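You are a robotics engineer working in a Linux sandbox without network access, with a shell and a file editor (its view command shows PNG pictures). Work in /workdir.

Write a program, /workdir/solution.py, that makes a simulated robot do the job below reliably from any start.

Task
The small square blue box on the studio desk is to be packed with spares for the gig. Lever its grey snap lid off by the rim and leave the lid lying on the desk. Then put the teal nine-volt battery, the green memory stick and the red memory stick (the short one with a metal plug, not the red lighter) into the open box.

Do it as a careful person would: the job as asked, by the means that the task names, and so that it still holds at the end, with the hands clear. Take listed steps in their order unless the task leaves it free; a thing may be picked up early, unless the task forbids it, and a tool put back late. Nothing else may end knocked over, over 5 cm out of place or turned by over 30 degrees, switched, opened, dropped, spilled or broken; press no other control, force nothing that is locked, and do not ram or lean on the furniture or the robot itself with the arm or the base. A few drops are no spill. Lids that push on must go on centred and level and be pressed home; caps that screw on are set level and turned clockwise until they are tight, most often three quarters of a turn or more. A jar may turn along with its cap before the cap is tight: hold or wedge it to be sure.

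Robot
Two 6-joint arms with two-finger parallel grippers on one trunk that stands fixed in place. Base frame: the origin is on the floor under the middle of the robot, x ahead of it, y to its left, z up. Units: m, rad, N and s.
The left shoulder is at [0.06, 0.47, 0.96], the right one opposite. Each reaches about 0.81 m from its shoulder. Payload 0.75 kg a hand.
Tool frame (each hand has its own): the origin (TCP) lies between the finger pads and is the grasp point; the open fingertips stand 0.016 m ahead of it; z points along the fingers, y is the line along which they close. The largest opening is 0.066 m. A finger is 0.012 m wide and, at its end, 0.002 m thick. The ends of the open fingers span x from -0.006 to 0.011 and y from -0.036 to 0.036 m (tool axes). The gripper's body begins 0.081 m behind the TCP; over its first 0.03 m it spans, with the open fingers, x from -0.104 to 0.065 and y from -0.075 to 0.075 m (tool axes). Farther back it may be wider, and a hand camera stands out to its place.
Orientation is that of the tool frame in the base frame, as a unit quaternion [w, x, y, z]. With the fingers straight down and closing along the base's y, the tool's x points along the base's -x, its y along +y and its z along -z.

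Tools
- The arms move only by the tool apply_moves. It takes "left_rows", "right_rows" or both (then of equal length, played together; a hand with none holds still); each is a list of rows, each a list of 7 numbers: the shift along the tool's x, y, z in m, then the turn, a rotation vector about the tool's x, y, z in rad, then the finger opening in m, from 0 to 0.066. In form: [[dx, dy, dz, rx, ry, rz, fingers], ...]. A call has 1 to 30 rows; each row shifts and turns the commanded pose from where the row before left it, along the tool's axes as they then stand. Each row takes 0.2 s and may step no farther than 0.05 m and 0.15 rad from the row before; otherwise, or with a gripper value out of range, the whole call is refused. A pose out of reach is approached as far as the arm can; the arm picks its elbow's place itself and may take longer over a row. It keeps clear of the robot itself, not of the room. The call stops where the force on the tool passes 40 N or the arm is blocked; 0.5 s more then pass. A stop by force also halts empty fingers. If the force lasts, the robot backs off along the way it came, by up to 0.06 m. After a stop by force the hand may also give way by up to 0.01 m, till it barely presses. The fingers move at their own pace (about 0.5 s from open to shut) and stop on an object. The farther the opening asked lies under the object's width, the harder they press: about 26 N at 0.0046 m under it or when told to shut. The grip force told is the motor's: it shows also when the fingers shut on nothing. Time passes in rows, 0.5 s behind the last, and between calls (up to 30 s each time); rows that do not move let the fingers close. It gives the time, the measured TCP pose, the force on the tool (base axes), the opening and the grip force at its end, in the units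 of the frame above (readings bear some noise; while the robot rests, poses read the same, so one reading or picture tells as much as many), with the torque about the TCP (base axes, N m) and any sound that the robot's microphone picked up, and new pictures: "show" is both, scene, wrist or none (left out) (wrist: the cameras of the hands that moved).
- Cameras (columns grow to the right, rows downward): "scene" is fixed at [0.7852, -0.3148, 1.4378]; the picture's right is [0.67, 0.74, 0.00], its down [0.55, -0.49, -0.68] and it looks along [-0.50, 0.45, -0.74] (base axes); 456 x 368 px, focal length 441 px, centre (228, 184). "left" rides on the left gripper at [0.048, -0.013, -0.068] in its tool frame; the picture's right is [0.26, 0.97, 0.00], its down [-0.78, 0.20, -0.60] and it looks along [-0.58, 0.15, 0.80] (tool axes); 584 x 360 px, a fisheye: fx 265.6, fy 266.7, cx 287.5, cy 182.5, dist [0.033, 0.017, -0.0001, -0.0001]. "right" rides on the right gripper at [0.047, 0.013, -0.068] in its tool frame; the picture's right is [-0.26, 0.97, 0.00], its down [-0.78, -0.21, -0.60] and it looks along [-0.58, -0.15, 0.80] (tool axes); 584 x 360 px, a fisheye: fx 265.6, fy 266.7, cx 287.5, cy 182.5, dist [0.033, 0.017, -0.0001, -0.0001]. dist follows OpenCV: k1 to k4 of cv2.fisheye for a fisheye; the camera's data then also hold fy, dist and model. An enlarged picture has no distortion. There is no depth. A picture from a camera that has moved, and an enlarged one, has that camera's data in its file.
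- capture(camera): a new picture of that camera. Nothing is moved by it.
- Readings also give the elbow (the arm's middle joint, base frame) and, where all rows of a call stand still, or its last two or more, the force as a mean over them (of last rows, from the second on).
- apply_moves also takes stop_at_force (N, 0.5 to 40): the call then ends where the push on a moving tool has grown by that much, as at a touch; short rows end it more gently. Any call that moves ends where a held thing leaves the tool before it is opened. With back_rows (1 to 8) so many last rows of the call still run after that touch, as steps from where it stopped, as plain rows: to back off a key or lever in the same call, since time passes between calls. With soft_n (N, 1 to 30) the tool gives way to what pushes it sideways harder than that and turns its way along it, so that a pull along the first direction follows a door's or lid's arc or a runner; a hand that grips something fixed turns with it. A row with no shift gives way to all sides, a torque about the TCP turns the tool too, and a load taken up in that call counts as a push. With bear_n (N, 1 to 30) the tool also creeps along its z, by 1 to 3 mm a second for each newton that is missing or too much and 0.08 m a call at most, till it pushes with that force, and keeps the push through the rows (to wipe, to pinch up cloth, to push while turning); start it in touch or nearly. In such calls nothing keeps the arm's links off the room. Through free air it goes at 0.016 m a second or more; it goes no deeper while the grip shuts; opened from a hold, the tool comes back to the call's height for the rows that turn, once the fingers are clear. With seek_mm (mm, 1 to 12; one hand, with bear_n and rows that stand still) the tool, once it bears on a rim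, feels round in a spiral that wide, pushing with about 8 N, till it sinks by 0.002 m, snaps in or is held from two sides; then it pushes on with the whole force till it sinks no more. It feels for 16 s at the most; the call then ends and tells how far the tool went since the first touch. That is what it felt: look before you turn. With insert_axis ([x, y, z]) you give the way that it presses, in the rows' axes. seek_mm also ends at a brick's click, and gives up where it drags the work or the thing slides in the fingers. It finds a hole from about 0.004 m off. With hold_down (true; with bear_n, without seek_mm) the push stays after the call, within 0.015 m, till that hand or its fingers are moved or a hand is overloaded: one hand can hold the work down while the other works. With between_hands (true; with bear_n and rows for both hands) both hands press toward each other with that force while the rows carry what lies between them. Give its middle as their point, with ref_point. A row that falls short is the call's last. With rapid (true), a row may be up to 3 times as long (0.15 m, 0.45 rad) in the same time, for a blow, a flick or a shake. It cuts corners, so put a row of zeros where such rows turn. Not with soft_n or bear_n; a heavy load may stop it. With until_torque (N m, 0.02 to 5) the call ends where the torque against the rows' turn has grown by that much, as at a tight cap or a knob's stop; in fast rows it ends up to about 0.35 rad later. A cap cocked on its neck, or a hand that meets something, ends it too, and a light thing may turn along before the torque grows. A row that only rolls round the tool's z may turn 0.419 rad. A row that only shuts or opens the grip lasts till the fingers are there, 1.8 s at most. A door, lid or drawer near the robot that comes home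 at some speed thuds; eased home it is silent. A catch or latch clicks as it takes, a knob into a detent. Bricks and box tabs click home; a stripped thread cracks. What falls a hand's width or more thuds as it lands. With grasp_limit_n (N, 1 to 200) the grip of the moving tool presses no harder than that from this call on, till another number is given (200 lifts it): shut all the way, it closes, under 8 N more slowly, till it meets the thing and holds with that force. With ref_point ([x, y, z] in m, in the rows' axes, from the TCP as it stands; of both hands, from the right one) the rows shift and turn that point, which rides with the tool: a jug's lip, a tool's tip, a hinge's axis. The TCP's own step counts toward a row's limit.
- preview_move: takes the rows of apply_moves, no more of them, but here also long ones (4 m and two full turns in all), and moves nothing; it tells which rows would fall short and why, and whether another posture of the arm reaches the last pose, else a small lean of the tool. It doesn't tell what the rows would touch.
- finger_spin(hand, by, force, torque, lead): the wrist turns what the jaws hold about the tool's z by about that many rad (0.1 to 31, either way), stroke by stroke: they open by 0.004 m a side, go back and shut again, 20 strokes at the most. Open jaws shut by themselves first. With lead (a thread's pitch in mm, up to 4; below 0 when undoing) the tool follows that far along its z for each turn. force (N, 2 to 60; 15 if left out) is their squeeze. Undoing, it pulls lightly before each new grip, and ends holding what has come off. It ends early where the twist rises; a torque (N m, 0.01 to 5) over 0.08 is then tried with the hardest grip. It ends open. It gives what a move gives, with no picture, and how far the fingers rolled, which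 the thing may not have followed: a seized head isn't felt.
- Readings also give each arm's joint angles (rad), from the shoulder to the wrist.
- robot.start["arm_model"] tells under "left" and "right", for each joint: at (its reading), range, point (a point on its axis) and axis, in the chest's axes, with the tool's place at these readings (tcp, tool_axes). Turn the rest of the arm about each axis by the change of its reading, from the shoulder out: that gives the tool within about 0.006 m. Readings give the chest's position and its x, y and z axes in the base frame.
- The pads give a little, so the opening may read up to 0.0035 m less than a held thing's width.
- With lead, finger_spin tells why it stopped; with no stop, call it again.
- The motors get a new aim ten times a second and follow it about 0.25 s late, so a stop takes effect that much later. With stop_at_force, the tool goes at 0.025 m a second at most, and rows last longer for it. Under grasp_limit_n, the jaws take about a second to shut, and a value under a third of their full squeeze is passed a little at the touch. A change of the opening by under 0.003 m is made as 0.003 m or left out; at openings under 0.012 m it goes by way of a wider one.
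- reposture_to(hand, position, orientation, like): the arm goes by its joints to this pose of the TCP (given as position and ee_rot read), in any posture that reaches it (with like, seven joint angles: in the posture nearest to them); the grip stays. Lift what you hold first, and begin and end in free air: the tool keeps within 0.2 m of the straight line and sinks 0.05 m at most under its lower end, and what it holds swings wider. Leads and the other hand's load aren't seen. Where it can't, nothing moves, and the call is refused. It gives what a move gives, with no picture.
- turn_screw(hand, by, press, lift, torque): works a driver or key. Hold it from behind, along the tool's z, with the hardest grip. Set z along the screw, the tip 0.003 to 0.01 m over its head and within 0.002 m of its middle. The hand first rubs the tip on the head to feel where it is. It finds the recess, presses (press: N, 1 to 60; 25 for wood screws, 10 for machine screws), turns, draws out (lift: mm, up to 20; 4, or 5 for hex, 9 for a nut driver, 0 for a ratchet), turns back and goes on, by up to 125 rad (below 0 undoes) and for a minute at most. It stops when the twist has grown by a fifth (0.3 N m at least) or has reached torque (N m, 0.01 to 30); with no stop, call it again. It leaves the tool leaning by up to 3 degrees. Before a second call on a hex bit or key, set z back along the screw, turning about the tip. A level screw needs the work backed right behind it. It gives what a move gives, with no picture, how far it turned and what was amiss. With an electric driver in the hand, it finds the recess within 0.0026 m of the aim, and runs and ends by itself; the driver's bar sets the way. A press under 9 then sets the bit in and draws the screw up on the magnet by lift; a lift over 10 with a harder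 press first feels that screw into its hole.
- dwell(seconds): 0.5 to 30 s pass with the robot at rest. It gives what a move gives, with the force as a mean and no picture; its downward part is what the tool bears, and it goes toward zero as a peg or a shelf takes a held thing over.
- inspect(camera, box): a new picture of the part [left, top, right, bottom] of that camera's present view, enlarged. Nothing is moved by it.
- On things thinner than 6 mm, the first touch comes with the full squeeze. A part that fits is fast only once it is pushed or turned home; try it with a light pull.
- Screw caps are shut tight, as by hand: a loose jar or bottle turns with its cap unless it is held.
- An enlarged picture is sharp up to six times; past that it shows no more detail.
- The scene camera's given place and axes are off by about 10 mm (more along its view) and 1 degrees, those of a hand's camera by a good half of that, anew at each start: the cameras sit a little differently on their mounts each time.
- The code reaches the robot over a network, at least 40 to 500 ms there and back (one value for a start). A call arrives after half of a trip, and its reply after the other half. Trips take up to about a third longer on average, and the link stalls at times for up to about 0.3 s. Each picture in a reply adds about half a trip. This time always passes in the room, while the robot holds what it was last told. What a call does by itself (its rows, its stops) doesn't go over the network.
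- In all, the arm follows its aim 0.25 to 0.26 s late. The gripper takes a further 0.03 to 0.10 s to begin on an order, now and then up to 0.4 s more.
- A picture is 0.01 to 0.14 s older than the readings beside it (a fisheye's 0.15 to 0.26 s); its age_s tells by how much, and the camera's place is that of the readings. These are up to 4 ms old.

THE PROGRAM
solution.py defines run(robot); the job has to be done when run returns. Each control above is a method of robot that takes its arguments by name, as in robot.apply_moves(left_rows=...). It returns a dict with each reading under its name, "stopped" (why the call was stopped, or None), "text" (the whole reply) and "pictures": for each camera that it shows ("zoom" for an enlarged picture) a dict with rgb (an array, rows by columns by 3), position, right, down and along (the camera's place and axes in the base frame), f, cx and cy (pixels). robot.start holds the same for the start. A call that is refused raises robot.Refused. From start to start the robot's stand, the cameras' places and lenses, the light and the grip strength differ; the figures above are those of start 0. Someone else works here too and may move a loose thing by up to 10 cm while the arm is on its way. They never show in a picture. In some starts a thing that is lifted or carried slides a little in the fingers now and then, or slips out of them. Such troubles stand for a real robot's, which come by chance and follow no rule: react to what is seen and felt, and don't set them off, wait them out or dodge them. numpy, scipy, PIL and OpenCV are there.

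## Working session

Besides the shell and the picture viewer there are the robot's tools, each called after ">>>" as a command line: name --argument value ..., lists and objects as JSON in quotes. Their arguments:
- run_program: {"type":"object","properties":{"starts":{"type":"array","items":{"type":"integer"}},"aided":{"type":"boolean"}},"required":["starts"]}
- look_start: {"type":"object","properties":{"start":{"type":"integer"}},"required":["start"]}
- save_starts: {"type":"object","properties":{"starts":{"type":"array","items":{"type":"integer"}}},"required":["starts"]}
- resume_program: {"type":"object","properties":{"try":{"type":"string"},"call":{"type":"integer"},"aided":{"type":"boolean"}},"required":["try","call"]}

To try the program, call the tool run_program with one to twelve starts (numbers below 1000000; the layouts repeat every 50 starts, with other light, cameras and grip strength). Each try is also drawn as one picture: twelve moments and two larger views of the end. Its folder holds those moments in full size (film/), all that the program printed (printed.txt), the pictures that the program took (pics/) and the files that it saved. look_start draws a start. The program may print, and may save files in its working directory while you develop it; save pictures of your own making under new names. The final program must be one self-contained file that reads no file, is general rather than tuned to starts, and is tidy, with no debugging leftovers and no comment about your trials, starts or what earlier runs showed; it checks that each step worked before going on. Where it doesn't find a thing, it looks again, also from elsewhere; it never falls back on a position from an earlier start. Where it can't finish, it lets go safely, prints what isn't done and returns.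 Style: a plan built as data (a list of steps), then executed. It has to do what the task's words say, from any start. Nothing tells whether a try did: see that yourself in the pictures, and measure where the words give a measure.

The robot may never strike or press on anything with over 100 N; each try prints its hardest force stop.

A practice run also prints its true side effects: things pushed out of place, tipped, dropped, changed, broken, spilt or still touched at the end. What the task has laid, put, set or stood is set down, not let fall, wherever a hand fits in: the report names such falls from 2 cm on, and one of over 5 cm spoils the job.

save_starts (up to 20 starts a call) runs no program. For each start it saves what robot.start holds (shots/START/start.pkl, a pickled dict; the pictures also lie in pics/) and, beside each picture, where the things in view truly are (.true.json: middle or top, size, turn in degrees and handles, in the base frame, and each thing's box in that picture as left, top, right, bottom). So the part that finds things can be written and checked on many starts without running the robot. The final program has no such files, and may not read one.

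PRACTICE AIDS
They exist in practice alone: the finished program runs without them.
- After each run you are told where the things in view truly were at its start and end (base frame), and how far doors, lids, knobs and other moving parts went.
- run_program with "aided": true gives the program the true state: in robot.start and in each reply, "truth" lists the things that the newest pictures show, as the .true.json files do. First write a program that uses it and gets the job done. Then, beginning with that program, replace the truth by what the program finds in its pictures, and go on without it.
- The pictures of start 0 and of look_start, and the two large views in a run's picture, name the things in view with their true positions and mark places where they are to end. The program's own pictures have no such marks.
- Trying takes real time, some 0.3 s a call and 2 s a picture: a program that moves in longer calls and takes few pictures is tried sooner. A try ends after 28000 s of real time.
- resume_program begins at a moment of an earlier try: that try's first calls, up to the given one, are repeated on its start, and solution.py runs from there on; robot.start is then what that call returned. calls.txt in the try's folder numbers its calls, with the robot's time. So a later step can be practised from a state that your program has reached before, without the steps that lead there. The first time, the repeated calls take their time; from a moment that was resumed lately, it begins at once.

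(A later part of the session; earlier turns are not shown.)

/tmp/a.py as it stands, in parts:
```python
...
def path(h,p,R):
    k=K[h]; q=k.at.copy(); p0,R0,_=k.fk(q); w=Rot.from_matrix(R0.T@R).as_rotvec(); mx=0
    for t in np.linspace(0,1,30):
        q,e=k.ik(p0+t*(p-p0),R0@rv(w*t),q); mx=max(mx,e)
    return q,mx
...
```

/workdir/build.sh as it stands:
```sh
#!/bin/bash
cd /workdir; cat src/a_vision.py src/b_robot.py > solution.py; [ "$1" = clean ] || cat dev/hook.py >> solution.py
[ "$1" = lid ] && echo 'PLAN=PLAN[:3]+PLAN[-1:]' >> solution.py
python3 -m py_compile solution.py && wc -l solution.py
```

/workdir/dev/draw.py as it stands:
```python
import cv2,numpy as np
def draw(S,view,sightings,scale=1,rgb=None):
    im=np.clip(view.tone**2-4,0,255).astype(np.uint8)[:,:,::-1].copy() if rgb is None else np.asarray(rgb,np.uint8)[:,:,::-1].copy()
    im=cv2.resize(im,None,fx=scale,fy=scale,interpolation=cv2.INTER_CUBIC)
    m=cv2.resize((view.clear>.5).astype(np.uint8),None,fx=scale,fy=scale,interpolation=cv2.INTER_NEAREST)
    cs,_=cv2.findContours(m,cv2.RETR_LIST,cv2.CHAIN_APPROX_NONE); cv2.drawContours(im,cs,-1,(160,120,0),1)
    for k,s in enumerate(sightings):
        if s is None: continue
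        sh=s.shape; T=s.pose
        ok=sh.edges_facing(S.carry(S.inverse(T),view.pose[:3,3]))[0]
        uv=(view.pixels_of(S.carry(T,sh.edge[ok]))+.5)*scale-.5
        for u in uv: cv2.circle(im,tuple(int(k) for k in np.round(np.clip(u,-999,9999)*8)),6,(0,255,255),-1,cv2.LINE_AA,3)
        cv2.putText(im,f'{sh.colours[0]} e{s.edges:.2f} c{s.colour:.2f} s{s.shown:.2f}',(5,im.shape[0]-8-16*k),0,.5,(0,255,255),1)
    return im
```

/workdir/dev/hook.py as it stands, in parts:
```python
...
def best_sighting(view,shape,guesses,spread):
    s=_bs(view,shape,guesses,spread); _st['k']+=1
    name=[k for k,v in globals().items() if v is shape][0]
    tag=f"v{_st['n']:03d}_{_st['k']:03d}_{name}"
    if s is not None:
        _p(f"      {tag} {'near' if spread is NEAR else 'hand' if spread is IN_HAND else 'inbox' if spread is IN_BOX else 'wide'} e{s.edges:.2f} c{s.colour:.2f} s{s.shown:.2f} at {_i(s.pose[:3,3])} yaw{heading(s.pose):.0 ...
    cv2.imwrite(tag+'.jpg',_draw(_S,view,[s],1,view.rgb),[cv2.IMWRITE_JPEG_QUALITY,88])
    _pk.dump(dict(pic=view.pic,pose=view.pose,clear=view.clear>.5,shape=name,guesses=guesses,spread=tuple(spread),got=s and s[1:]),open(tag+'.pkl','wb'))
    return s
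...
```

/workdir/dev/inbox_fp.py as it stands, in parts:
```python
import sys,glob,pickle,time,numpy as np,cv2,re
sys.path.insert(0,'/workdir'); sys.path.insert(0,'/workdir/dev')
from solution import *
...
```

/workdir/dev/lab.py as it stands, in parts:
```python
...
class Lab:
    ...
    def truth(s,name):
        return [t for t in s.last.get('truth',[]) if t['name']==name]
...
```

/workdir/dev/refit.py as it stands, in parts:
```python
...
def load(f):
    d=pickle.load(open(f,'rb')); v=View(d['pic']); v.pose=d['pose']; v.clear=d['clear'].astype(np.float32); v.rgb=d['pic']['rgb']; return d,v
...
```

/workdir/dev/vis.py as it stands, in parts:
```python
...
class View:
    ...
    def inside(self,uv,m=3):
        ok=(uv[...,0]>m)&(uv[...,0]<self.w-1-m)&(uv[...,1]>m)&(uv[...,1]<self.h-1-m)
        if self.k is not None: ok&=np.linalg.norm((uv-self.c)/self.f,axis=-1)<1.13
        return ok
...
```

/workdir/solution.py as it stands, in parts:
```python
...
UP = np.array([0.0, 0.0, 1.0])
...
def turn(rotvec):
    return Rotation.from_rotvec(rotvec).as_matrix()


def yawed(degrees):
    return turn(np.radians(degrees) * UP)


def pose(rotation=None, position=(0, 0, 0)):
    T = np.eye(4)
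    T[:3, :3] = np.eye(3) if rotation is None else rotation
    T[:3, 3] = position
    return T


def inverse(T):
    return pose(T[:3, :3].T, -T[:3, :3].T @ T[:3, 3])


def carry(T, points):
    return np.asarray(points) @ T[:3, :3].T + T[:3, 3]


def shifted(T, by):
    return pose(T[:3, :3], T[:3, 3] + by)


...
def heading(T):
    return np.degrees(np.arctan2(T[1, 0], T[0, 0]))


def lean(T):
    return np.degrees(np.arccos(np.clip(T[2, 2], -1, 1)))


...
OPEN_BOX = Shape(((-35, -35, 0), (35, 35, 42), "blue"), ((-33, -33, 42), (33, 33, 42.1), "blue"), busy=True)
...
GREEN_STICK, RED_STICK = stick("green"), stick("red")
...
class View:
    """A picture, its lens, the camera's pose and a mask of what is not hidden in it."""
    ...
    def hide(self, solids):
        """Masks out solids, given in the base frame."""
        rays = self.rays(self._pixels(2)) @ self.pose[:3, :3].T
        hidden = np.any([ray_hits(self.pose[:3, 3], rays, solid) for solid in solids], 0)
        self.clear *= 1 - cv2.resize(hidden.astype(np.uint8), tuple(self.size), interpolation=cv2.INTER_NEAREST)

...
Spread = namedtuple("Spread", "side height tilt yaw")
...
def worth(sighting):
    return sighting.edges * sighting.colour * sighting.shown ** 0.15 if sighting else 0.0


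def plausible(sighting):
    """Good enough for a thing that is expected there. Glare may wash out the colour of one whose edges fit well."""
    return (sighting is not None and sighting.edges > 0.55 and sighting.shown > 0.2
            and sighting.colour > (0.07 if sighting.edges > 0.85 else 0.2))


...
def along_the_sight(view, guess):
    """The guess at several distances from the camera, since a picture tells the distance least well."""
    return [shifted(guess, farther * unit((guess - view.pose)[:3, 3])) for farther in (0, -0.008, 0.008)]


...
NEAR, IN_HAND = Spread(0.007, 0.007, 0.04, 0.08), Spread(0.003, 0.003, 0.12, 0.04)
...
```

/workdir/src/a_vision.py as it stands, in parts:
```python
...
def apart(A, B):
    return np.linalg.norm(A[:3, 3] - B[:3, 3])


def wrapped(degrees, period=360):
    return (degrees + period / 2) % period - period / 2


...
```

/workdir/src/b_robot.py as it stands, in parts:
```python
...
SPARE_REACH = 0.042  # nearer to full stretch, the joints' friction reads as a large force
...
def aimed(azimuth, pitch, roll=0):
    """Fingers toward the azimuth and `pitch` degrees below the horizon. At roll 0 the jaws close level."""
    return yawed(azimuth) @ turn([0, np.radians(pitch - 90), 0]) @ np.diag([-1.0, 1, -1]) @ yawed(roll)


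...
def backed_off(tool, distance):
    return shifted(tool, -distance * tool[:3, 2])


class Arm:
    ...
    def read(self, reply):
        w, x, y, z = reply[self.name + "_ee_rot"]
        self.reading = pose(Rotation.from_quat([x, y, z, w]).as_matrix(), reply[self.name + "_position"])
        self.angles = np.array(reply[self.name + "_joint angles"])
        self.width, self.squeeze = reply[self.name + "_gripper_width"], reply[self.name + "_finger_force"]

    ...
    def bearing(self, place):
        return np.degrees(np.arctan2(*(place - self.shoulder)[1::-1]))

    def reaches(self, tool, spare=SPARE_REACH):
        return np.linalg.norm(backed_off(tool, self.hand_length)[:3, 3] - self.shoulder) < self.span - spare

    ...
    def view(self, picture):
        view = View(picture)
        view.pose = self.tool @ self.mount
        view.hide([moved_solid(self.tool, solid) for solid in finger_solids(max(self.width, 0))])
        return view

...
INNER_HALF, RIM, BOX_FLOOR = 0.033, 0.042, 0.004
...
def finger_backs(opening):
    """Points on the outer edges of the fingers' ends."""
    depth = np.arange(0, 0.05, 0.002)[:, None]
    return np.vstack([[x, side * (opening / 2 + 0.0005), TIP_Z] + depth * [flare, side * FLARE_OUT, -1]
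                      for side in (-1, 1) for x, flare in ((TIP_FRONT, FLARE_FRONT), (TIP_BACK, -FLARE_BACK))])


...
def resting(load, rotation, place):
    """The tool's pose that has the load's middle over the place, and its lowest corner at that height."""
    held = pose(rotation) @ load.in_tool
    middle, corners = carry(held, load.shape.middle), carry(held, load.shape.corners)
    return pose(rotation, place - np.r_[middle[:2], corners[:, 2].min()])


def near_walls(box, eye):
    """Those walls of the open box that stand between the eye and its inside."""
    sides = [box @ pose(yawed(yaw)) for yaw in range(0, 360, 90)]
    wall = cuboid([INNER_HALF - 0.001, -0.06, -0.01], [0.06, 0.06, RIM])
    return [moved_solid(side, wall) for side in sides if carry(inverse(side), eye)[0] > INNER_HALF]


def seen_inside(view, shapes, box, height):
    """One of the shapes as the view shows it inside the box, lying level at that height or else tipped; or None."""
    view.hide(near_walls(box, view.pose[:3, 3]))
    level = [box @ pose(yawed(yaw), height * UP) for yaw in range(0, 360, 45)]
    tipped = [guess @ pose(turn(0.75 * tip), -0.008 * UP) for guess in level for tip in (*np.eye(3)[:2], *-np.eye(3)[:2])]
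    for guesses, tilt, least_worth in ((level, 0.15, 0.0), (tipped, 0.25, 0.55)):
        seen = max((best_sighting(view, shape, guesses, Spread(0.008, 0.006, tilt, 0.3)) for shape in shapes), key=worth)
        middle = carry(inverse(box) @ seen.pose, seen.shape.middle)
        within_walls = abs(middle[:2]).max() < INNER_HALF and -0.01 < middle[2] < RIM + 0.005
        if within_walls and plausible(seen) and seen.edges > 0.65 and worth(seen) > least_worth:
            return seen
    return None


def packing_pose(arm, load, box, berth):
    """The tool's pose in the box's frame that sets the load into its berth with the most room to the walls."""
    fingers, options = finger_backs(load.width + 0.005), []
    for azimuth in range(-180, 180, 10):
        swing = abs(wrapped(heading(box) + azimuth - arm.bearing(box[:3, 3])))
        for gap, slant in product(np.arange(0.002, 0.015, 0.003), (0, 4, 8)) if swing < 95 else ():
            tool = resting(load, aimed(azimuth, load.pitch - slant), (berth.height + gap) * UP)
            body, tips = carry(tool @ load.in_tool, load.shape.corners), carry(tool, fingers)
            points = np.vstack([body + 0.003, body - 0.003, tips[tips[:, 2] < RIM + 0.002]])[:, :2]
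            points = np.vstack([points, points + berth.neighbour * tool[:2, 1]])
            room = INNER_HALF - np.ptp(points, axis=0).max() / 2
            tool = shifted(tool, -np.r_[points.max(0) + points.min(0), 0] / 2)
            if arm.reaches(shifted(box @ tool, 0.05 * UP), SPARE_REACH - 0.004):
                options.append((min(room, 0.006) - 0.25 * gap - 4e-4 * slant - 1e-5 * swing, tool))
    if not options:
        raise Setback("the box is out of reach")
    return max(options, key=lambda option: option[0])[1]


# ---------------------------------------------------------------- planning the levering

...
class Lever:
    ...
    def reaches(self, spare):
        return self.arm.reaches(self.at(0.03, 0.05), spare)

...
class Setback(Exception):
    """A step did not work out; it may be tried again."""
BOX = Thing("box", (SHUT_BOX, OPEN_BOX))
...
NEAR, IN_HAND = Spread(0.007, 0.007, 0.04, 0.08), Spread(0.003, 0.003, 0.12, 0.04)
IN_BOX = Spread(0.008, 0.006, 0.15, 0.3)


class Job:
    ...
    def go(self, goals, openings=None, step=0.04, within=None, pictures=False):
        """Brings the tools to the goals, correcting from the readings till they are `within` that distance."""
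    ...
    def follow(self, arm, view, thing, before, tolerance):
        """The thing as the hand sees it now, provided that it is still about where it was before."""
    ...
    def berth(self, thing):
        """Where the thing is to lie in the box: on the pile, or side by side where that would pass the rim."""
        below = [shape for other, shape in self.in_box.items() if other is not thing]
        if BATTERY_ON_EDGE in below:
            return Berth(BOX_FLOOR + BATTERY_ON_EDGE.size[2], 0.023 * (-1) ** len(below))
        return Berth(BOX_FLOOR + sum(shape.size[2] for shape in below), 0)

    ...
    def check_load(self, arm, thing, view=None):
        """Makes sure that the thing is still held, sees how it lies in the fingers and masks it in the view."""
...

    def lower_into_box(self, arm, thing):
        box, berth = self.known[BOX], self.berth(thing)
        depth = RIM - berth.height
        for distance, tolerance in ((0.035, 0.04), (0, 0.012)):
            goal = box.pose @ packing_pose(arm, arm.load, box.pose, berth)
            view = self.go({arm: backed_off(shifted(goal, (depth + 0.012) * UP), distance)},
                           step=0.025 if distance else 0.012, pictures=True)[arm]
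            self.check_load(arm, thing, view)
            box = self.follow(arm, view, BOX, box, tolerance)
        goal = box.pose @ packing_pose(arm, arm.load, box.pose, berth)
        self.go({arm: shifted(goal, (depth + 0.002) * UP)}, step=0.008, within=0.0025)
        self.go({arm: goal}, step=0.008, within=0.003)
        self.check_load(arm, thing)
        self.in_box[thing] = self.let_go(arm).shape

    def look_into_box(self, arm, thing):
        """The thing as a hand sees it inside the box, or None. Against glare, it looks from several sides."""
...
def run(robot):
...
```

```bash
cd /workdir && for r in runs/07[5-9]_* runs/080_*; do awk -v r=$r '/== lower_into_box.*battery/{put=1} /BATTERY.* inbox/{ if(!put) print r, $0}' $r/trace.txt; done | cut -c1-170; echo; grep -h "BATTERY.* inbox" runs/07[89]_*/trace.txt runs/080_*/trace.txt | grep -v EDGE | awk '{print $4,$5,$6}' | sort | tr '\n' ';'
```

```text
runs/075_start48 [69]       v069_040_BATTERY inbox e0.38 c0.46 s1.00 at 484,84,749 yaw-77 lean24 d 42,11,-3
runs/075_start48 [69]       v069_041_BATTERY_ON_EDGE inbox e0.49 c0.63 s1.00 at 487,68,747 yaw-97 lean17 d 45,-5,-5
runs/075_start48 [83]       v083_052_BATTERY inbox e0.40 c0.50 s1.00 at 477,68,753 yaw-90 lean0 d 36,-3,0
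runs/075_start48 [83]       v083_053_BATTERY_ON_EDGE inbox e0.50 c0.61 s1.00 at 477,74,764 yaw-91 lean21 d 36,3,11
runs/075_start57 [76]       v076_047_BATTERY inbox e0.32 c0.30 s0.96 at 470,102,756 yaw-14 lean3 d -11,-25,5
runs/075_start57 [76]       v076_048_BATTERY_ON_EDGE inbox e0.50 c0.31 s0.98 at 494,159,734 yaw164 lean9 d 14,32,-18
runs/076_start50 [76]       v076_049_BATTERY inbox e0.31 c0.29 s1.00 at 518,88,745 yaw78 lean2 d 32,4,-7
runs/076_start50 [76]       v076_050_BATTERY_ON_EDGE inbox e0.38 c0.29 s1.00 at 522,86,753 yaw80 lean2 d 35,3,1
runs/076_start57 [70]       v070_043_BATTERY inbox e0.47 c0.31 s0.96 at 479,116,754 yaw-13 lean1 d -5,-12,3
runs/076_start57 [70]       v070_044_BATTERY_ON_EDGE inbox e0.49 c0.33 s1.00 at 503,154,732 yaw166 lean11 d 18,26,-20
runs/076_start68 [65]       v065_046_BATTERY inbox e0.45 c0.27 s0.95 at 481,36,759 yaw-4 lean1 d -7,-34,4
runs/076_start68 [65]       v065_047_BATTERY_ON_EDGE inbox e0.48 c0.24 s1.00 at 492,64,759 yaw-141 lean25 d 3,-7,4
runs/079_start219 [69]       v069_044_BATTERY inbox e0.39 c0.07 s1.00 at 499,151,755 yaw-97 lean2 d 8,13,4
runs/079_start219 [69]       v069_045_BATTERY_ON_EDGE inbox e0.39 c0.12 s0.99 at 484,139,759 yaw-143 lean4 d -7,0,8
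runs/079_start219 [70]       v070_047_BATTERY inbox e0.26 c0.19 s0.81 at 496,125,747 yaw-141 lean6 d 6,-13,-5
runs/079_start219 [70]       v070_048_BATTERY_ON_EDGE inbox e0.25 c0.20 s0.82 at 491,131,757 yaw38 lean1 d 1,-7,4
runs/079_start219 [71]       v071_050_BATTERY inbox e0.29 c0.44 s0.79 at 477,143,767 yaw-97 lean8 d -15,7,14
runs/079_start219 [71]       v071_051_BATTERY_ON_EDGE inbox e0.47 c0.17 s0.84 at 487,164,770 yaw-7 lean5 d -5,27,18
runs/079_start219 [87]       v087_065_BATTERY inbox e0.42 c0.08 s1.00 at 500,148,755 yaw85 lean5 d 8,10,4
runs/079_start219 [87]       v087_066_BATTERY_ON_EDGE inbox e0.53 c0.11 s0.78 at 473,114,761 yaw-6 lean1 d -18,-24,10
runs/079_start219 [88]       v088_068_BATTERY inbox e0.49 c0.21 s0.89 at 490,122,755 yaw37 lean25 d 1,-15,2
runs/079_start219 [88]       v088_069_BATTERY_ON_EDGE inbox e0.53 c0.25 s1.00 at 495,134,759 yaw42 lean26 d 6,-3,6
runs/079_start219 [89]       v089_071_BATTERY inbox e0.30 c0.43 s0.80 at 474,142,770 yaw-97 lean3 d -17,5,18
runs/079_start219 [89]       v089_072_BATTERY_ON_EDGE inbox e0.53 c0.28 s0.85 at 490,164,764 yaw173 lean2 d -2,27,12
runs/079_start223 [72]       v072_048_BATTERY inbox e0.30 c0.24 s0.91 at 441,44,743 yaw-12 lean2 d -0,-39,-9
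runs/079_start223 [72]       v072_049_BATTERY_ON_EDGE inbox e0.32 c0.33 s1.00 at 446,44,744 yaw170 lean7 d 5,-39,-7
runs/079_start223 [73]       v073_051_BATTERY inbox e0.56 c0.15 s0.91 at 465,87,773 yaw89 lean23 d 20,7,20
runs/079_start223 [73]       v073_052_BATTERY_ON_EDGE inbox e0.67 c0.15 s0.71 at 462,103,777 yaw88 lean5 d 18,23,25
runs/079_start223 [74]       v074_054_BATTERY inbox e0.28 c0.46 s0.88 at 439,53,747 yaw173 lean2 d -1,-32,-6
runs/079_start223 [74]       v074_055_BATTERY_ON_EDGE inbox e0.25 c0.56 s0.95 at 446,47,738 yaw168 lean1 d 6,-38,-14
runs/079_start223 [96]       v096_075_BATTERY inbox e0.30 c0.22 s0.90 at 439,46,746 yaw-15 lean8 d -3,-36,-6
runs/079_start223 [96]       v096_076_BATTERY_ON_EDGE inbox e0.47 c0.28 s0.83 at 432,50,756 yaw-5 lean9 d -9,-32,4
runs/079_start223 [97]       v097_078_BATTERY inbox e0.35 c0.36 s0.24 at 437,58,752 yaw-142 lean7 d -7,-22,0
runs/079_start223 [97]       v097_079_BATTERY_ON_EDGE inbox e0.51 c0.26 s0.39 at 429,51,744 yaw40 lean0 d -16,-29,-7
runs/079_start223 [98]       v098_081_BATTERY inbox e0.43 c0.40 s0.86 at 430,61,756 yaw-3 lean9 d -9,-24,4
runs/079_start223 [98]       v098_082_BATTERY_ON_EDGE inbox e0.34 c0.50 s0.83 at 432,53,744 yaw-7 lean0 d -7,-32,-8
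runs/079_start224 [72]       v072_043_BATTERY inbox e0.40 c0.39 s1.00 at 495,46,757 yaw-172 lean20 d 2,-30,3
runs/079_start224 [72]       v072_044_BATTERY_ON_EDGE inbox e0.53 c0.41 s0.77 at 477,52,771 yaw4 lean2 d -17,-23,16
runs/079_start224 [73]       v073_046_BATTERY inbox e0.32 c0.22 s0.92 at 529,81,749 yaw93 lean5 d 36,5,-6
runs/079_start224 [73]       v073_047_BATTERY_ON_EDGE inbox e0.53 c0.26 s1.00 at 501,76,762 yaw-131 lean23 d 7,-0,7
runs/079_start224 [74]       v074_049_BATTERY inbox e0.42 c0.39 s0.93 at 508,108,738 yaw-177 lean9 d 16,32,-17
runs/079_start224 [74]       v074_050_BATTERY_ON_EDGE inbox e0.49 c0.52 s0.80 at 487,47,756 yaw4 lean7 d -5,-29,1
runs/080_start223 [57]       v057_038_BATTERY inbox e0.32 c0.23 s1.00 at 454,54,753 yaw-42 lean27 d 9,-26,2
runs/080_start223 [57]       v057_039_BATTERY_ON_EDGE inbox e0.34 c0.29 s1.00 at 473,78,760 yaw81 lean16 d 28,-2,9
runs/080_start223 [58]       v058_041_BATTERY inbox e0.49 c0.21 s0.52 at 434,54,756 yaw4 lean6 d -12,-25,3
runs/080_start223 [58]       v058_042_BATTERY_ON_EDGE inbox e0.49 c0.33 s0.49 at 437,63,764 yaw-132 lean3 d -10,-16,11
runs/080_start223 [59]       v059_044_BATTERY inbox e0.29 c0.48 s0.91 at 440,52,746 yaw-1 lean2 d -2,-32,-6
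runs/080_start223 [59]       v059_045_BATTERY_ON_EDGE inbox e0.51 c0.31 s0.96 at 445,111,743 yaw1 lean6 d 3,27,-9
runs/080_start227 [62]       v062_039_BATTERY inbox e0.35 c0.32 s1.00 at 456,130,756 yaw94 lean3 d 9,15,1
runs/080_start227 [62]       v062_040_BATTERY_ON_EDGE inbox e0.30 c0.45 s1.00 at 451,111,762 yaw-132 lean13 d 4,-4,8
runs/080_start227 [63]       v063_042_BATTERY inbox e0.26 c0.45 s0.90 at 458,117,753 yaw66 lean19 d 10,1,-3
runs/080_start227 [63]       v063_043_BATTERY_ON_EDGE inbox e0.32 c0.48 s1.00 at 469,114,725 yaw-127 lean20 d 21,-2,-32
runs/080_start227 [64]       v064_045_BATTERY inbox e0.44 c0.55 s0.88 at 446,88,754 yaw3 lean0 d 1,-29,-2
runs/080_start227 [64]       v064_046_BATTERY_ON_EDGE inbox e0.34 c0.57 s0.87 at 455,81,733 yaw3 lean1 d 9,-36,-23
runs/080_start232 [74]       v074_048_BATTERY inbox e0.51 c0.44 s1.00 at 449,117,756 yaw-92 lean2 d 10,-2,3
runs/080_start232 [74]       v074_049_BATTERY_ON_EDGE inbox e0.30 c0.47 s1.00 at 447,117,754 yaw-137 lean9 d 8,-3,2
runs/080_start232 [75]       v075_051_BATTERY inbox e0.37 c0.37 s0.98 at 464,127,756 yaw173 lean24 d 25,10,3
runs/080_start232 [75]       v075_052_BATTERY_ON_EDGE inbox e0.42 c0.27 s0.84 at 419,80,736 yaw-139 lean6 d -20,-37,-18
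runs/080_start232 [76]       v076_054_BATTERY inbox e0.52 c0.45 s1.00 at 443,150,737 yaw177 lean4 d 7,34,-16
runs/080_start232 [76]       v076_055_BATTERY_ON_EDGE inbox e0.43 c0.54 s0.90 at 426,88,759 yaw-2 lean1 d -10,-28,5
runs/080_start234 [55]       v055_038_BATTERY inbox e0.53 c0.35 s0.99 at 440,61,760 yaw-137 lean24 d -1,-18,6
runs/080_start234 [55]       v055_039_BATTERY_ON_EDGE inbox e0.22 c0.63 s1.00 at 464,46,751 yaw172 lean11 d 23,-32,-3
runs/080_start234 [56]       v056_041_BATTERY inbox e0.72 c0.29 s0.33 at 431,48,761 yaw3 lean2 d -11,-31,6
runs/080_start234 [56]       v056_042_BATTERY_ON_EDGE inbox e0.59 c0.36 s0.49 at 427,48,750 yaw-133 lean4 d -15,-31,-4
runs/080_start234 [57]       v057_044_BATTERY inbox e0.36 c0.66 s0.90 at 438,50,756 yaw2 lean1 d -1,-30,0
runs/080_start234 [57]       v057_045_BATTERY_ON_EDGE inbox e0.35 c0.70 s0.94 at 448,46,738 yaw-177 lean9 d 9,-34,-18
runs/080_start234 [94]       v094_069_BATTERY inbox e0.25 c0.61 s1.00 at 447,54,755 yaw-42 lean23 d 6,-27,2
runs/080_start234 [94]       v094_070_BATTERY_ON_EDGE inbox e0.36 c0.61 s0.84 at 428,54,763 yaw-7 lean17 d -13,-27,11
runs/080_start234 [95]       v095_072_BATTERY inbox e0.41 c0.40 s0.95 at 474,83,752 yaw-91 lean1 d 33,4,-3
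runs/080_start234 [95]       v095_073_BATTERY_ON_EDGE inbox e0.53 c0.58 s1.00 at 487,77,745 yaw93 lean22 d 45,-2,-10
runs/080_start234 [96]       v096_075_BATTERY inbox e0.26 c0.70 s0.88 at 443,48,747 yaw-2 lean2 d 3,-32,-9
runs/080_start234 [96]       v096_076_BATTERY_ON_EDGE inbox e0.39 c0.72 s0.85 at 438,50,750 yaw-178 lean11 d -2,-30,-6

e0.25 c0.61 s1.00;e0.26 c0.19 s0.81;e0.26 c0.45 s0.90;e0.26 c0.70 s0.88;e0.28 c0.46 s0.88;e0.29 c0.44 s0.79;e0.29 c0.48 s0.91;e0.30 c0.22 s0.90;e0.30 c0.24 s0.91;e0.30 c0.43 s0.80;e0.32 c0.22 s0.92;e0.32 c0.23 s1.00;e0.35 c0.32 s1.00;e0.35 c0.36 s0.24;e0.36 c0.66 s0.90;e0.37 c0.37 s0.98;e0.39 c0.07 s1.00;e0.40 c0.39 s1.00;e0.41 c0.40 s0.95;e0.42 c0.08 s1.00;e0.42 c0.39 s0.93;e0.43 c0.40 s0.86;e0.44 c0.55 s0.88;e0.49 c0.21 s0.52;e0.49 c0.21 s0.89;e0.49 c0.80 s1.00;e0.51 c0.44 s1.00;e0.52 c0.45 s1.00;e0.53 c0.35 s0.99;e0.56 c0.15 s0.91;e0.67 c0.71 s1.00;e0.72 c0.10 s0.96;e0.72 c0.29 s0.33;e0.74 c0.90 s1.00;e0.77 c0.20 s1.00;e0.77 c0.37 s1.00;e0.83 c0.74 s1.00;e0.83 c0.83 s1.00;e0.88 c0.68 s1.00;e0.90 c0.80 s1.00;e0.91 c0.88 s0.99;e0.92 c0.40 s1.00;e0.92 c0.52 s1.00;e0.92 c0.57 s1.00;e0.92 c0.71 s1.00;e0.92 c0.74 s1.00;e0.92 c0.87 s1.00;e0.93 c0.67 s1.00;e0.93 c0.79 s1.00;e0.93 c0.90 s1.00;e0.93 c0.93 s1.00;e0.95 c0.84 s1.00;e0.95 c0.89 s1.00;e0.95 c0.94 s0.89;e0.96 c0.68 s0.97;e0.96 c0.75 s1.00;e0.96 c0.89 s0.92;e0.96 c0.90 s0.78;e0.97 c0.73 s1.00;e0.97 c0.77 s1.00;e0.97 c0.88 s0.99;e0.98 c0.62 s1.00;e0.98 c0.76 s1.00;e1.00 c0.41 s0.98;e1.00 c0.62 s1.00;
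```

```bash
cd /workdir && python3 - <<'E'
p='src/b_robot.py'; s=open(p).read()
a=s.index('def seen_inside('); b=s.index('def packing_pose(')
s=s[:a]+'''def seen_inside(view, shapes, box, height):
    """One of the shapes as the view shows it in the box, level at that height or tipped off the pile; or None."""
    view.hide(near_walls(box, view.pose[:3, 3]))
    level = [box @ pose(yawed(yaw), height * UP) for yaw in range(0, 360, 45)]
    tipped = [guess @ pose(turn(0.75 * side * axis), -0.008 * UP)
              for guess, side, axis in product(level, (-1, 1), np.eye(3)[:2])]
    for guesses, tilt, least_worth in [(level, 0.15, 0.0)] + [(tipped, 0.25, 0.55)] * (height > BOX_FLOOR):
        spread = Spread(0.008, 0.006, tilt, 0.3)
        seen = max((best_sighting(view, shape, guesses, spread) for shape in shapes), key=worth)
        middle = carry(inverse(box) @ seen.pose, seen.shape.middle)
        within_walls = abs(middle[:2]).max() < INNER_HALF - 0.005 and -0.01 < middle[2] < RIM + 0.005
        if within_walls and plausible(seen) and seen.edges > 0.65 and seen.shown > 0.5 and worth(seen) > least_worth:
            return seen
    return None


'''+s[b:]
old=s[s.index("            view.hide(near_walls(box, view.pose[:3, 3]))\n            guesses"):s.index("        return None\n\n    # ---- after a setback")]
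s=s.replace(old,'''            seen = seen_inside(view, thing.shapes, box, self.berth(thing).height)
            if seen:
                return seen
''')
s=s.replace("IN_BOX = Spread(0.008, 0.006, 0.15, 0.3)\n","")
open(p,'w').write(s)
E
sed -i "s/'inbox' if spread is IN_BOX/'inbox' if spread.side==0.008/" dev/hook.py
python3 - <<'E'
import sys; sys.path.insert(0,'/workdir')
import subprocess; subprocess.run('/workdir/build.sh clean',shell=True)
from solution import *
print(type(0.004+0>BOX_FLOOR), [1]*(np.float64(0.02)>BOX_FLOOR) if True else 0)
E
awk 'length>120' solution.py; grep -n "def look_into_box" -A16 src/b_robot.py
```

```text
1412 solution.py
857:    def look_into_box(self, arm, thing):
858-        """The thing as a hand sees it inside the box, or None. Against glare, it looks from several sides."""
859-        place = self.find(BOX).pose[:3, 3]
860-        azimuth = arm.bearing(place)
861-        tool = tips_at(aimed(azimuth, max(arm.steepest(place + 0.04 * UP, azimuth), 50)), place + 0.085 * UP)
862-        self.take_turn(arm)
863-        for aside in (0, 0.04, -0.04):
864-            goal = shifted(tool, yawed(azimuth) @ [-0.015, aside, 0])
865-            view = self.go({arm: goal}, {arm: 0.062}, pictures=True)[arm]
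866-            box = self.follow(arm, view, BOX, self.known[BOX], 0.04).pose
867-            seen = seen_inside(view, thing.shapes, box, self.berth(thing).height)
868-            if seen:
869-                return seen
870-        return None
871-
872-    # ---- after a setback
873-Traceback (most recent call last):
  File "<stdin>", line 4, in <module>
TypeError: can't multiply sequence by non-int of type 'numpy.bool'
```

```bash
cd /workdir && python3 - <<'E'
p='src/b_robot.py'; s=open(p).read()
s=s.replace('''    for guesses, tilt, least_worth in [(level, 0.15, 0.0)] + [(tipped, 0.25, 0.55)] * (height > BOX_FLOOR):
''','''    searches = [(level, 0.15, 0.0), (tipped, 0.25, 0.55)]
    for guesses, tilt, least_worth in searches if height > BOX_FLOOR else searches[:1]:
''')
open(p,'w').write(s)
E
./build.sh clean; cat > /tmp/t.py <<'E'
import sys,glob,pickle; sys.path.insert(0,'/workdir')
from solution import *
for f in sorted(glob.glob('/workdir/runs/086_start234/v0[457]*GREEN_STICK.pkl')):
    d=pickle.load(open(f,'rb'))
    if d['spread'][0]!=0.008: continue
    v=View(d['pic']); v.pose=d['pose']; v.clear=d['clear'].astype(np.float32)
    box=shifted(d['guesses'][0],-0.03*UP)
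    print(f[-24:],[ (lambda s: s and round(worth(s),2))(seen_inside(v,(sh,),box,np.float64(0.03))) for sh in (GREEN_STICK,RED_STICK)])
E
python3 /tmp/t.py; awk 'length>120' solution.py; python3 -m pyflakes solution.py 2>&1 | head; cat runs/081_start304/printed.txt runs/081_start311/printed.txt
```

```text
1413 solution.py
v047_029_GREEN_STICK.pkl [None, None]
v048_031_GREEN_STICK.pkl [np.float64(0.75), None]
v049_033_GREEN_STICK.pkl [None, None]
v051_035_GREEN_STICK.pkl [np.float64(0.77), None]
v052_037_GREEN_STICK.pkl [np.float64(0.6), None]
v053_039_GREEN_STICK.pkl [np.float64(0.55), None]
v072_050_GREEN_STICK.pkl [np.float64(0.66), None]
v073_052_GREEN_STICK.pkl [np.float64(0.5), None]
python3.13: No module named pyflakes
put the green memory stick into the box: the box has moved
put the green memory stick into the box: the box is not where it was
put the green memory stick into the box: the green memory stick has moved
put the green memory stick into the box: the box has moved
Done.
put the battery into the box: the battery has moved
put the green memory stick into the box: the green memory stick has moved
put the green memory stick into the box: stopped in row 1 (left hand): the force on the tool passed its limit at 40 N (the readings are from after the stop); the commanded pose is now the measured one
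put the green memory stick into the box: the box is not where it was
Done.
```

View /workdir/runs/081_start304/film.png

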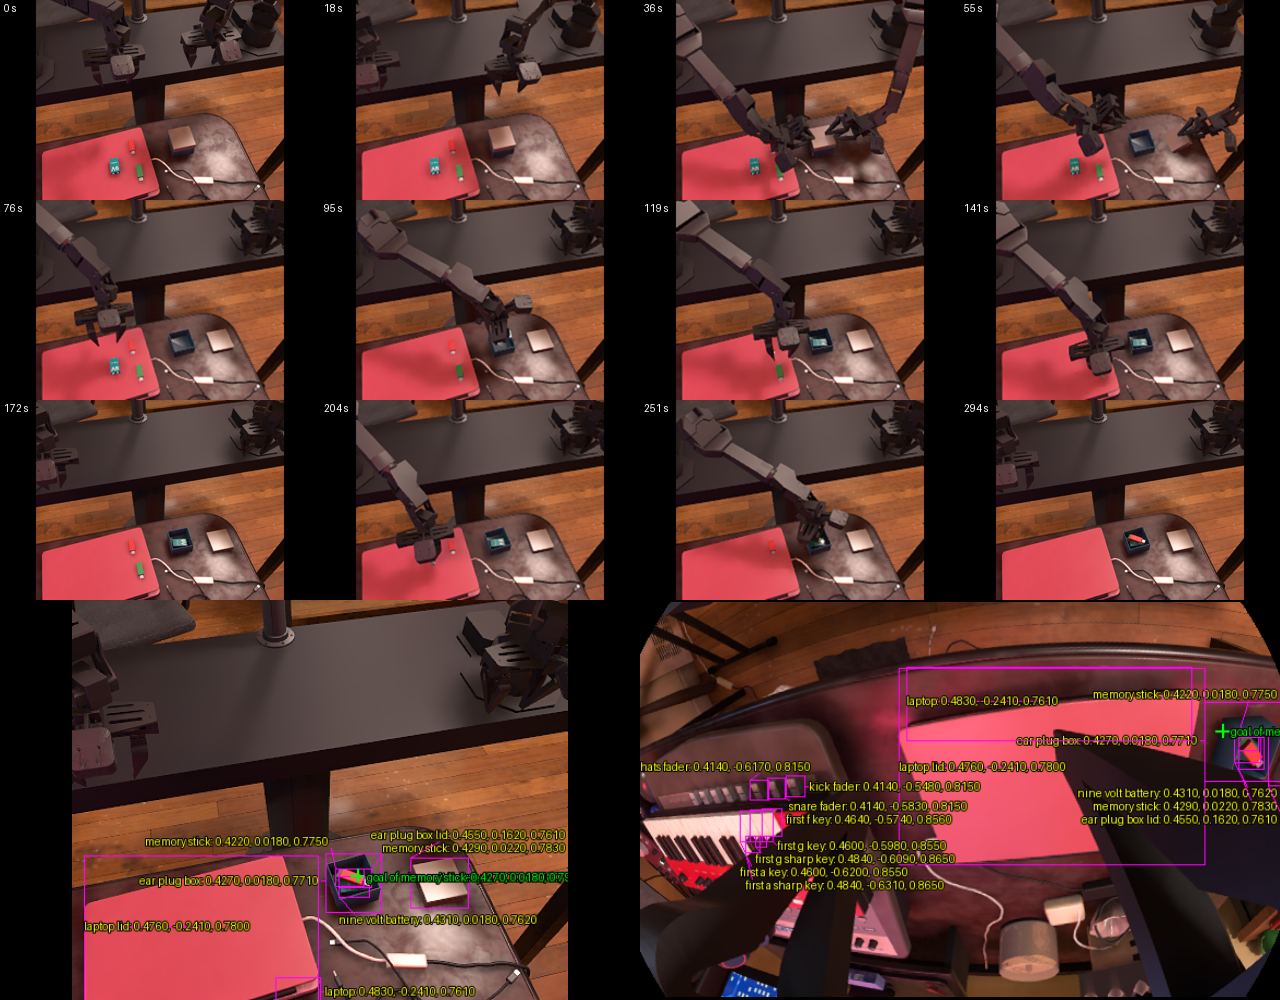

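```bash
cd /workdir && ls runs/081_start304 runs/081_start304/pics | head -30; ls runs/081_start304/pics | wc -l; ls runs/081_start304/pics/*.png | xargs -n1 basename | tr '\n' ' '; grep -n -v apply_moves runs/081_start304/calls.txt | tr '\n' ';'
```

```text
runs/081_start304:
calls.txt
film
film.png
pics
printed.txt
solution.py

runs/081_start304/pics:
000_left.json
000_left.png
000_right.json
000_right.png
000_scene.json
000_scene.png
001_left.json
001_left.png
001_right.json
001_right.png
002_left.json
002_left.png
002_right.json
002_right.png
003_left.json
003_left.png
003_right.json
003_right.png
007_scene.json
007_scene.png
008_left.json
160
000_left.png 000_right.png 000_scene.png 001_left.png 001_right.png 002_left.png 002_right.png 003_left.png 003_right.png 007_scene.png 008_left.png 009_left.png 011_scene.png 012_left.png 012_right.png 013_left.png 013_right.png 015_left.png 015_right.png 016_left.png 016_right.png 048_left.png 049_scene.png 050_left.png 052_right.png 054_right.png 055_right.png 056_right.png 059_right.png 063_right.png 064_right.png 073_right.png 077_scene.png 078_right.png 079_right.png 080_right.png 082_right.png 083_right.png 085_right.png 089_right.png 090_right.png 100_left.png 102_left.png 105_scene.png 106_left.png 107_left.png 108_left.png 109_left.png 113_scene.png 114_right.png 115_right.png 116_right.png 118_right.png 120_right.png 121_right.png 122_right.png 124_right.png 128_right.png 129_right.png 137_left.png 139_left.png 140_left.png 143_scene.png 144_right.png 145_right.png 146_right.png 147_right.png 148_right.png 150_right.png 154_right.png 155_right.png 163_right.png 165_right.png 166_right.png 167_right.png 169_right.png 171_right.png 174_right.png 175_right.png 184_right.png 6:6 10.3 s capture;9:9 18.6 s capture;39:39 70.2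 s capture;47:47 84.6 s capture;61:61 112.5 s capture;68:68 124.0 s capture;84:84 157.1 s capture;91:91 172.0 s capture;101:101 190.0 s capture;117:117 224.3 s capture;124:124 236.4 s capture;142:142 268.3 s capture;
```

```bash
cd /workdir && cat > /tmp/t.py <<'E'
import sys,json; sys.path.insert(0,'/workdir'); sys.path.insert(0,'/workdir/dev')
import solution as S
from solution import *
from draw import draw
ims=[]
for n in '073_right 089_right 090_right 100_left 102_left 128_right 129_right 154_right 155_right'.split():
    f='/workdir/runs/081_start304/pics/'+n
    j=json.load(open(f+'.json')); j['rgb']=cv2.imread(f+'.png')[:,:,::-1]
    v=View(j); g=pose(None,[0.435,0.022,0.75])
    s=best_sighting(v,OPEN_BOX,along_the_sight(v,g)+[shifted(g,[dx,dy,0]) for dx in(-.015,.015) for dy in (-.015,.015)],NEAR)
    print(n,f'e{s.edges:.2f} c{s.colour:.2f} s{s.shown:.2f}',np.round(s.pose[:3,3]*1e3),round(heading(s.pose)),round(lean(s.pose)))
    im=draw(S,v,[s],1,j['rgb']); cv2.putText(im,n,(5,20),0,.6,(255,255,255),1); ims.append(cv2.resize(im,(467,288)))
cv2.imwrite('/workdir/viz/a.png',np.vstack([np.hstack(ims[k:k+3]) for k in(0,3,6)]))
E
python3 /tmp/t.py
```

```text
073_right e0.68 c0.91 s0.92 [427.  37. 764.] -8 5
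089_right e0.70 c0.81 s0.84 [415.  44. 757.] -5 8
090_right e0.47 c0.64 s0.99 [427.  31. 764.] -8 6
100_left e0.94 c0.73 s1.00 [439.  42. 751.] -5 4
102_left e0.48 c0.62 s0.98 [435.  41. 747.] -5 3
128_right e0.53 c0.81 s0.92 [418.  40. 761.] -5 6
129_right e0.46 c0.60 s0.88 [420.  34. 761.] -7 3
154_right e0.43 c0.78 s0.94 [417.  32. 760.] 0 6
155_right e0.59 c0.67 s0.89 [419.  29. 761.] 0 7
```

View /workdir/viz/a.png

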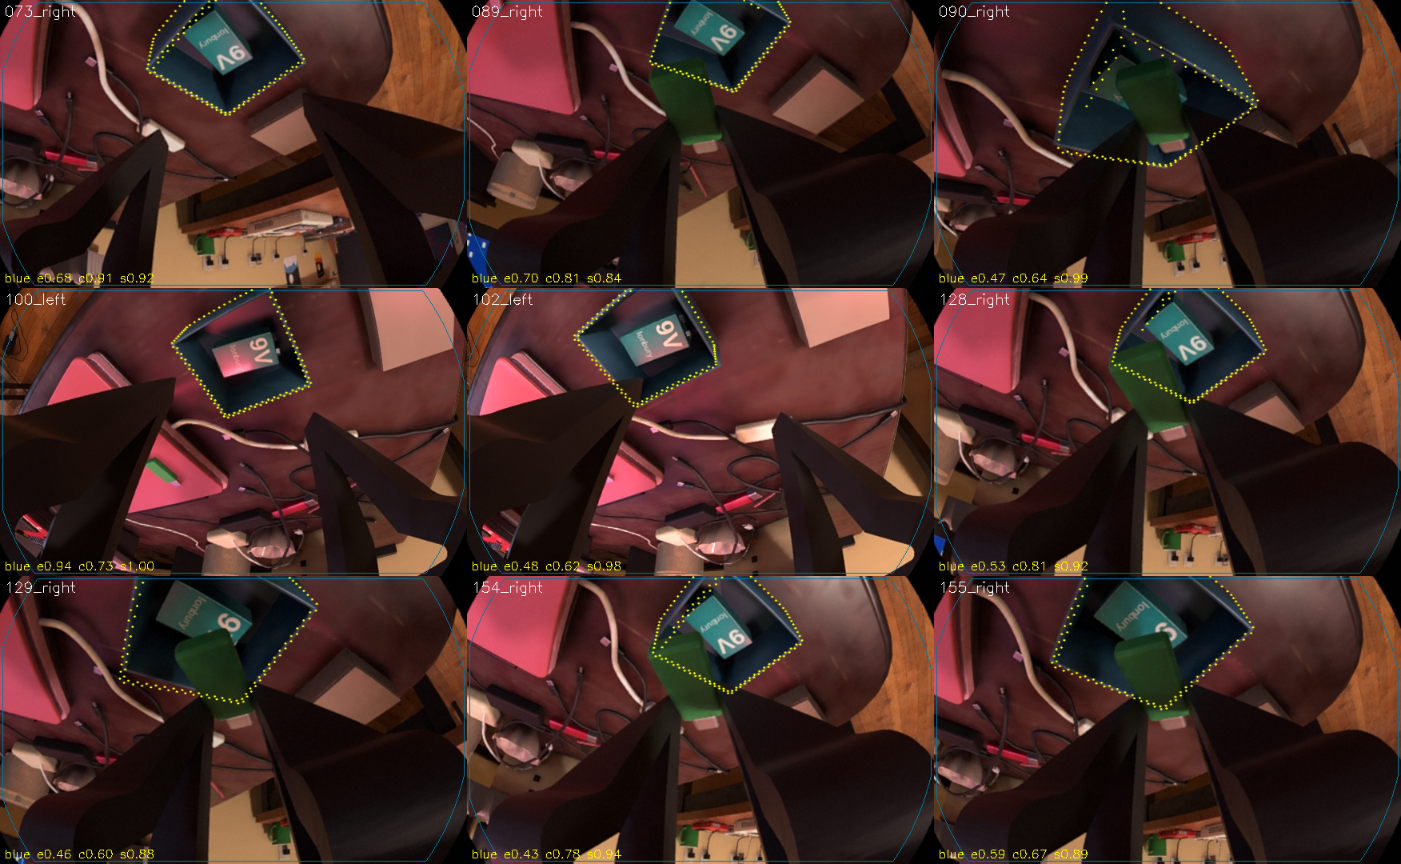

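```bash
cd /workdir && python3 - <<'E'
p='src/b_robot.py'; s=open(p).read()
a=s.index('def packing_pose('); b=s.index('# ---------------------------------------------------------------- planning the levering')
s=s[:a]+'''def packing_pose(arm, load, box, berth, steady):
    """The tool's pose that sets the load into its berth with the most room to the walls.

    A steady hand turns no more than it must, since each turn shifts its readings against the truth.
    """
    fingers, options = finger_backs(load.width + 0.005), []
    for azimuth in range(-180, 180, 10):
        swing = abs(wrapped(heading(box) + azimuth - arm.bearing(box[:3, 3])))
        for gap, slant in product(np.arange(0.002, 0.015, 0.003), (0, 4, 8)) if swing < 95 else ():
            tool = resting(load, aimed(azimuth, load.pitch - slant), (berth.height + gap) * UP)
            body, tips = carry(tool @ load.in_tool, load.shape.corners), carry(tool, fingers)
            points = np.vstack([body + 0.003, body - 0.003, tips[tips[:, 2] < RIM + 0.002]])[:, :2]
            points = np.vstack([points, points + berth.neighbour * tool[:2, 1]])
            room = INNER_HALF - np.ptp(points, axis=0).max() / 2
            tool = box @ shifted(tool, -np.r_[points.max(0) + points.min(0), 0] / 2)
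            turning = np.linalg.norm((tool - arm.tool)[:3, 1]) if steady else 0
            if arm.reaches(shifted(tool, 0.05 * UP), SPARE_REACH - (0.012 if steady else 0.004)):
                options.append((min(room, 0.006) - 0.25 * gap - 4e-4 * slant - 1e-5 * swing - 0.004 * turning, tool))
    if not options:
        raise Setback("the box is out of reach")
    return max(options, key=lambda option: option[0])[1]


'''+s[b:]
a=s.index('    def lower_into_box('); b=s.index('        self.go({arm: shifted(goal, (depth + 0.002) * UP)}')
s=s[:a]+'''    def lower_into_box(self, arm, thing):
        """Looks from over the box till two sightings agree, then sets the thing down inside."""
        box, berth = self.known[BOX], self.berth(thing)
        depth = RIM - berth.height
        for distance in (0.035, 0, 0, 0):
            goal = packing_pose(arm, arm.load, box.pose, berth, steady=not distance)
            view = self.go({arm: backed_off(shifted(goal, (depth + 0.012) * UP), distance)},
                           step=0.025 if distance else 0.012, pictures=True)[arm]
            self.check_load(arm, thing, view)
            before, box = box, self.follow(arm, view, BOX, box, 0.04)
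            if not distance and apart(before.pose, box.pose) < 0.012:
                break
        else:
            raise Setback("the box is not seen steadily")
        goal = packing_pose(arm, arm.load, box.pose, berth, steady=True)
'''+s[b:]
open(p,'w').write(s)
E
./build.sh; awk 'length>120' src/*.py; grep -n "packing_pose" src/*.py; sed -n '/def lower_into_box/,/def look_into_box/p' src/b_robot.py
```

```text
1500 solution.py
src/b_robot.py:271:def packing_pose(arm, load, box, berth, steady):
src/b_robot.py:852:            goal = packing_pose(arm, arm.load, box.pose, berth, steady=not distance)
src/b_robot.py:861:        goal = packing_pose(arm, arm.load, box.pose, berth, steady=True)
    def lower_into_box(self, arm, thing):
        """Looks from over the box till two sightings agree, then sets the thing down inside."""
        box, berth = self.known[BOX], self.berth(thing)
        depth = RIM - berth.height
        for distance in (0.035, 0, 0, 0):
            goal = packing_pose(arm, arm.load, box.pose, berth, steady=not distance)
            view = self.go({arm: backed_off(shifted(goal, (depth + 0.012) * UP), distance)},
                           step=0.025 if distance else 0.012, pictures=True)[arm]
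            self.check_load(arm, thing, view)
            before, box = box, self.follow(arm, view, BOX, box, 0.04)
            if not distance and apart(before.pose, box.pose) < 0.012:
                break
        else:
            raise Setback("the box is not seen steadily")
        goal = packing_pose(arm, arm.load, box.pose, berth, steady=True)
        self.go({arm: shifted(goal, (depth + 0.002) * UP)}, step=0.008, within=0.0025)
        self.go({arm: goal}, step=0.008, within=0.003)
        self.check_load(arm, thing)
        self.in_box[thing] = self.let_go(arm).shape

    def look_into_box(self, arm, thing):
```

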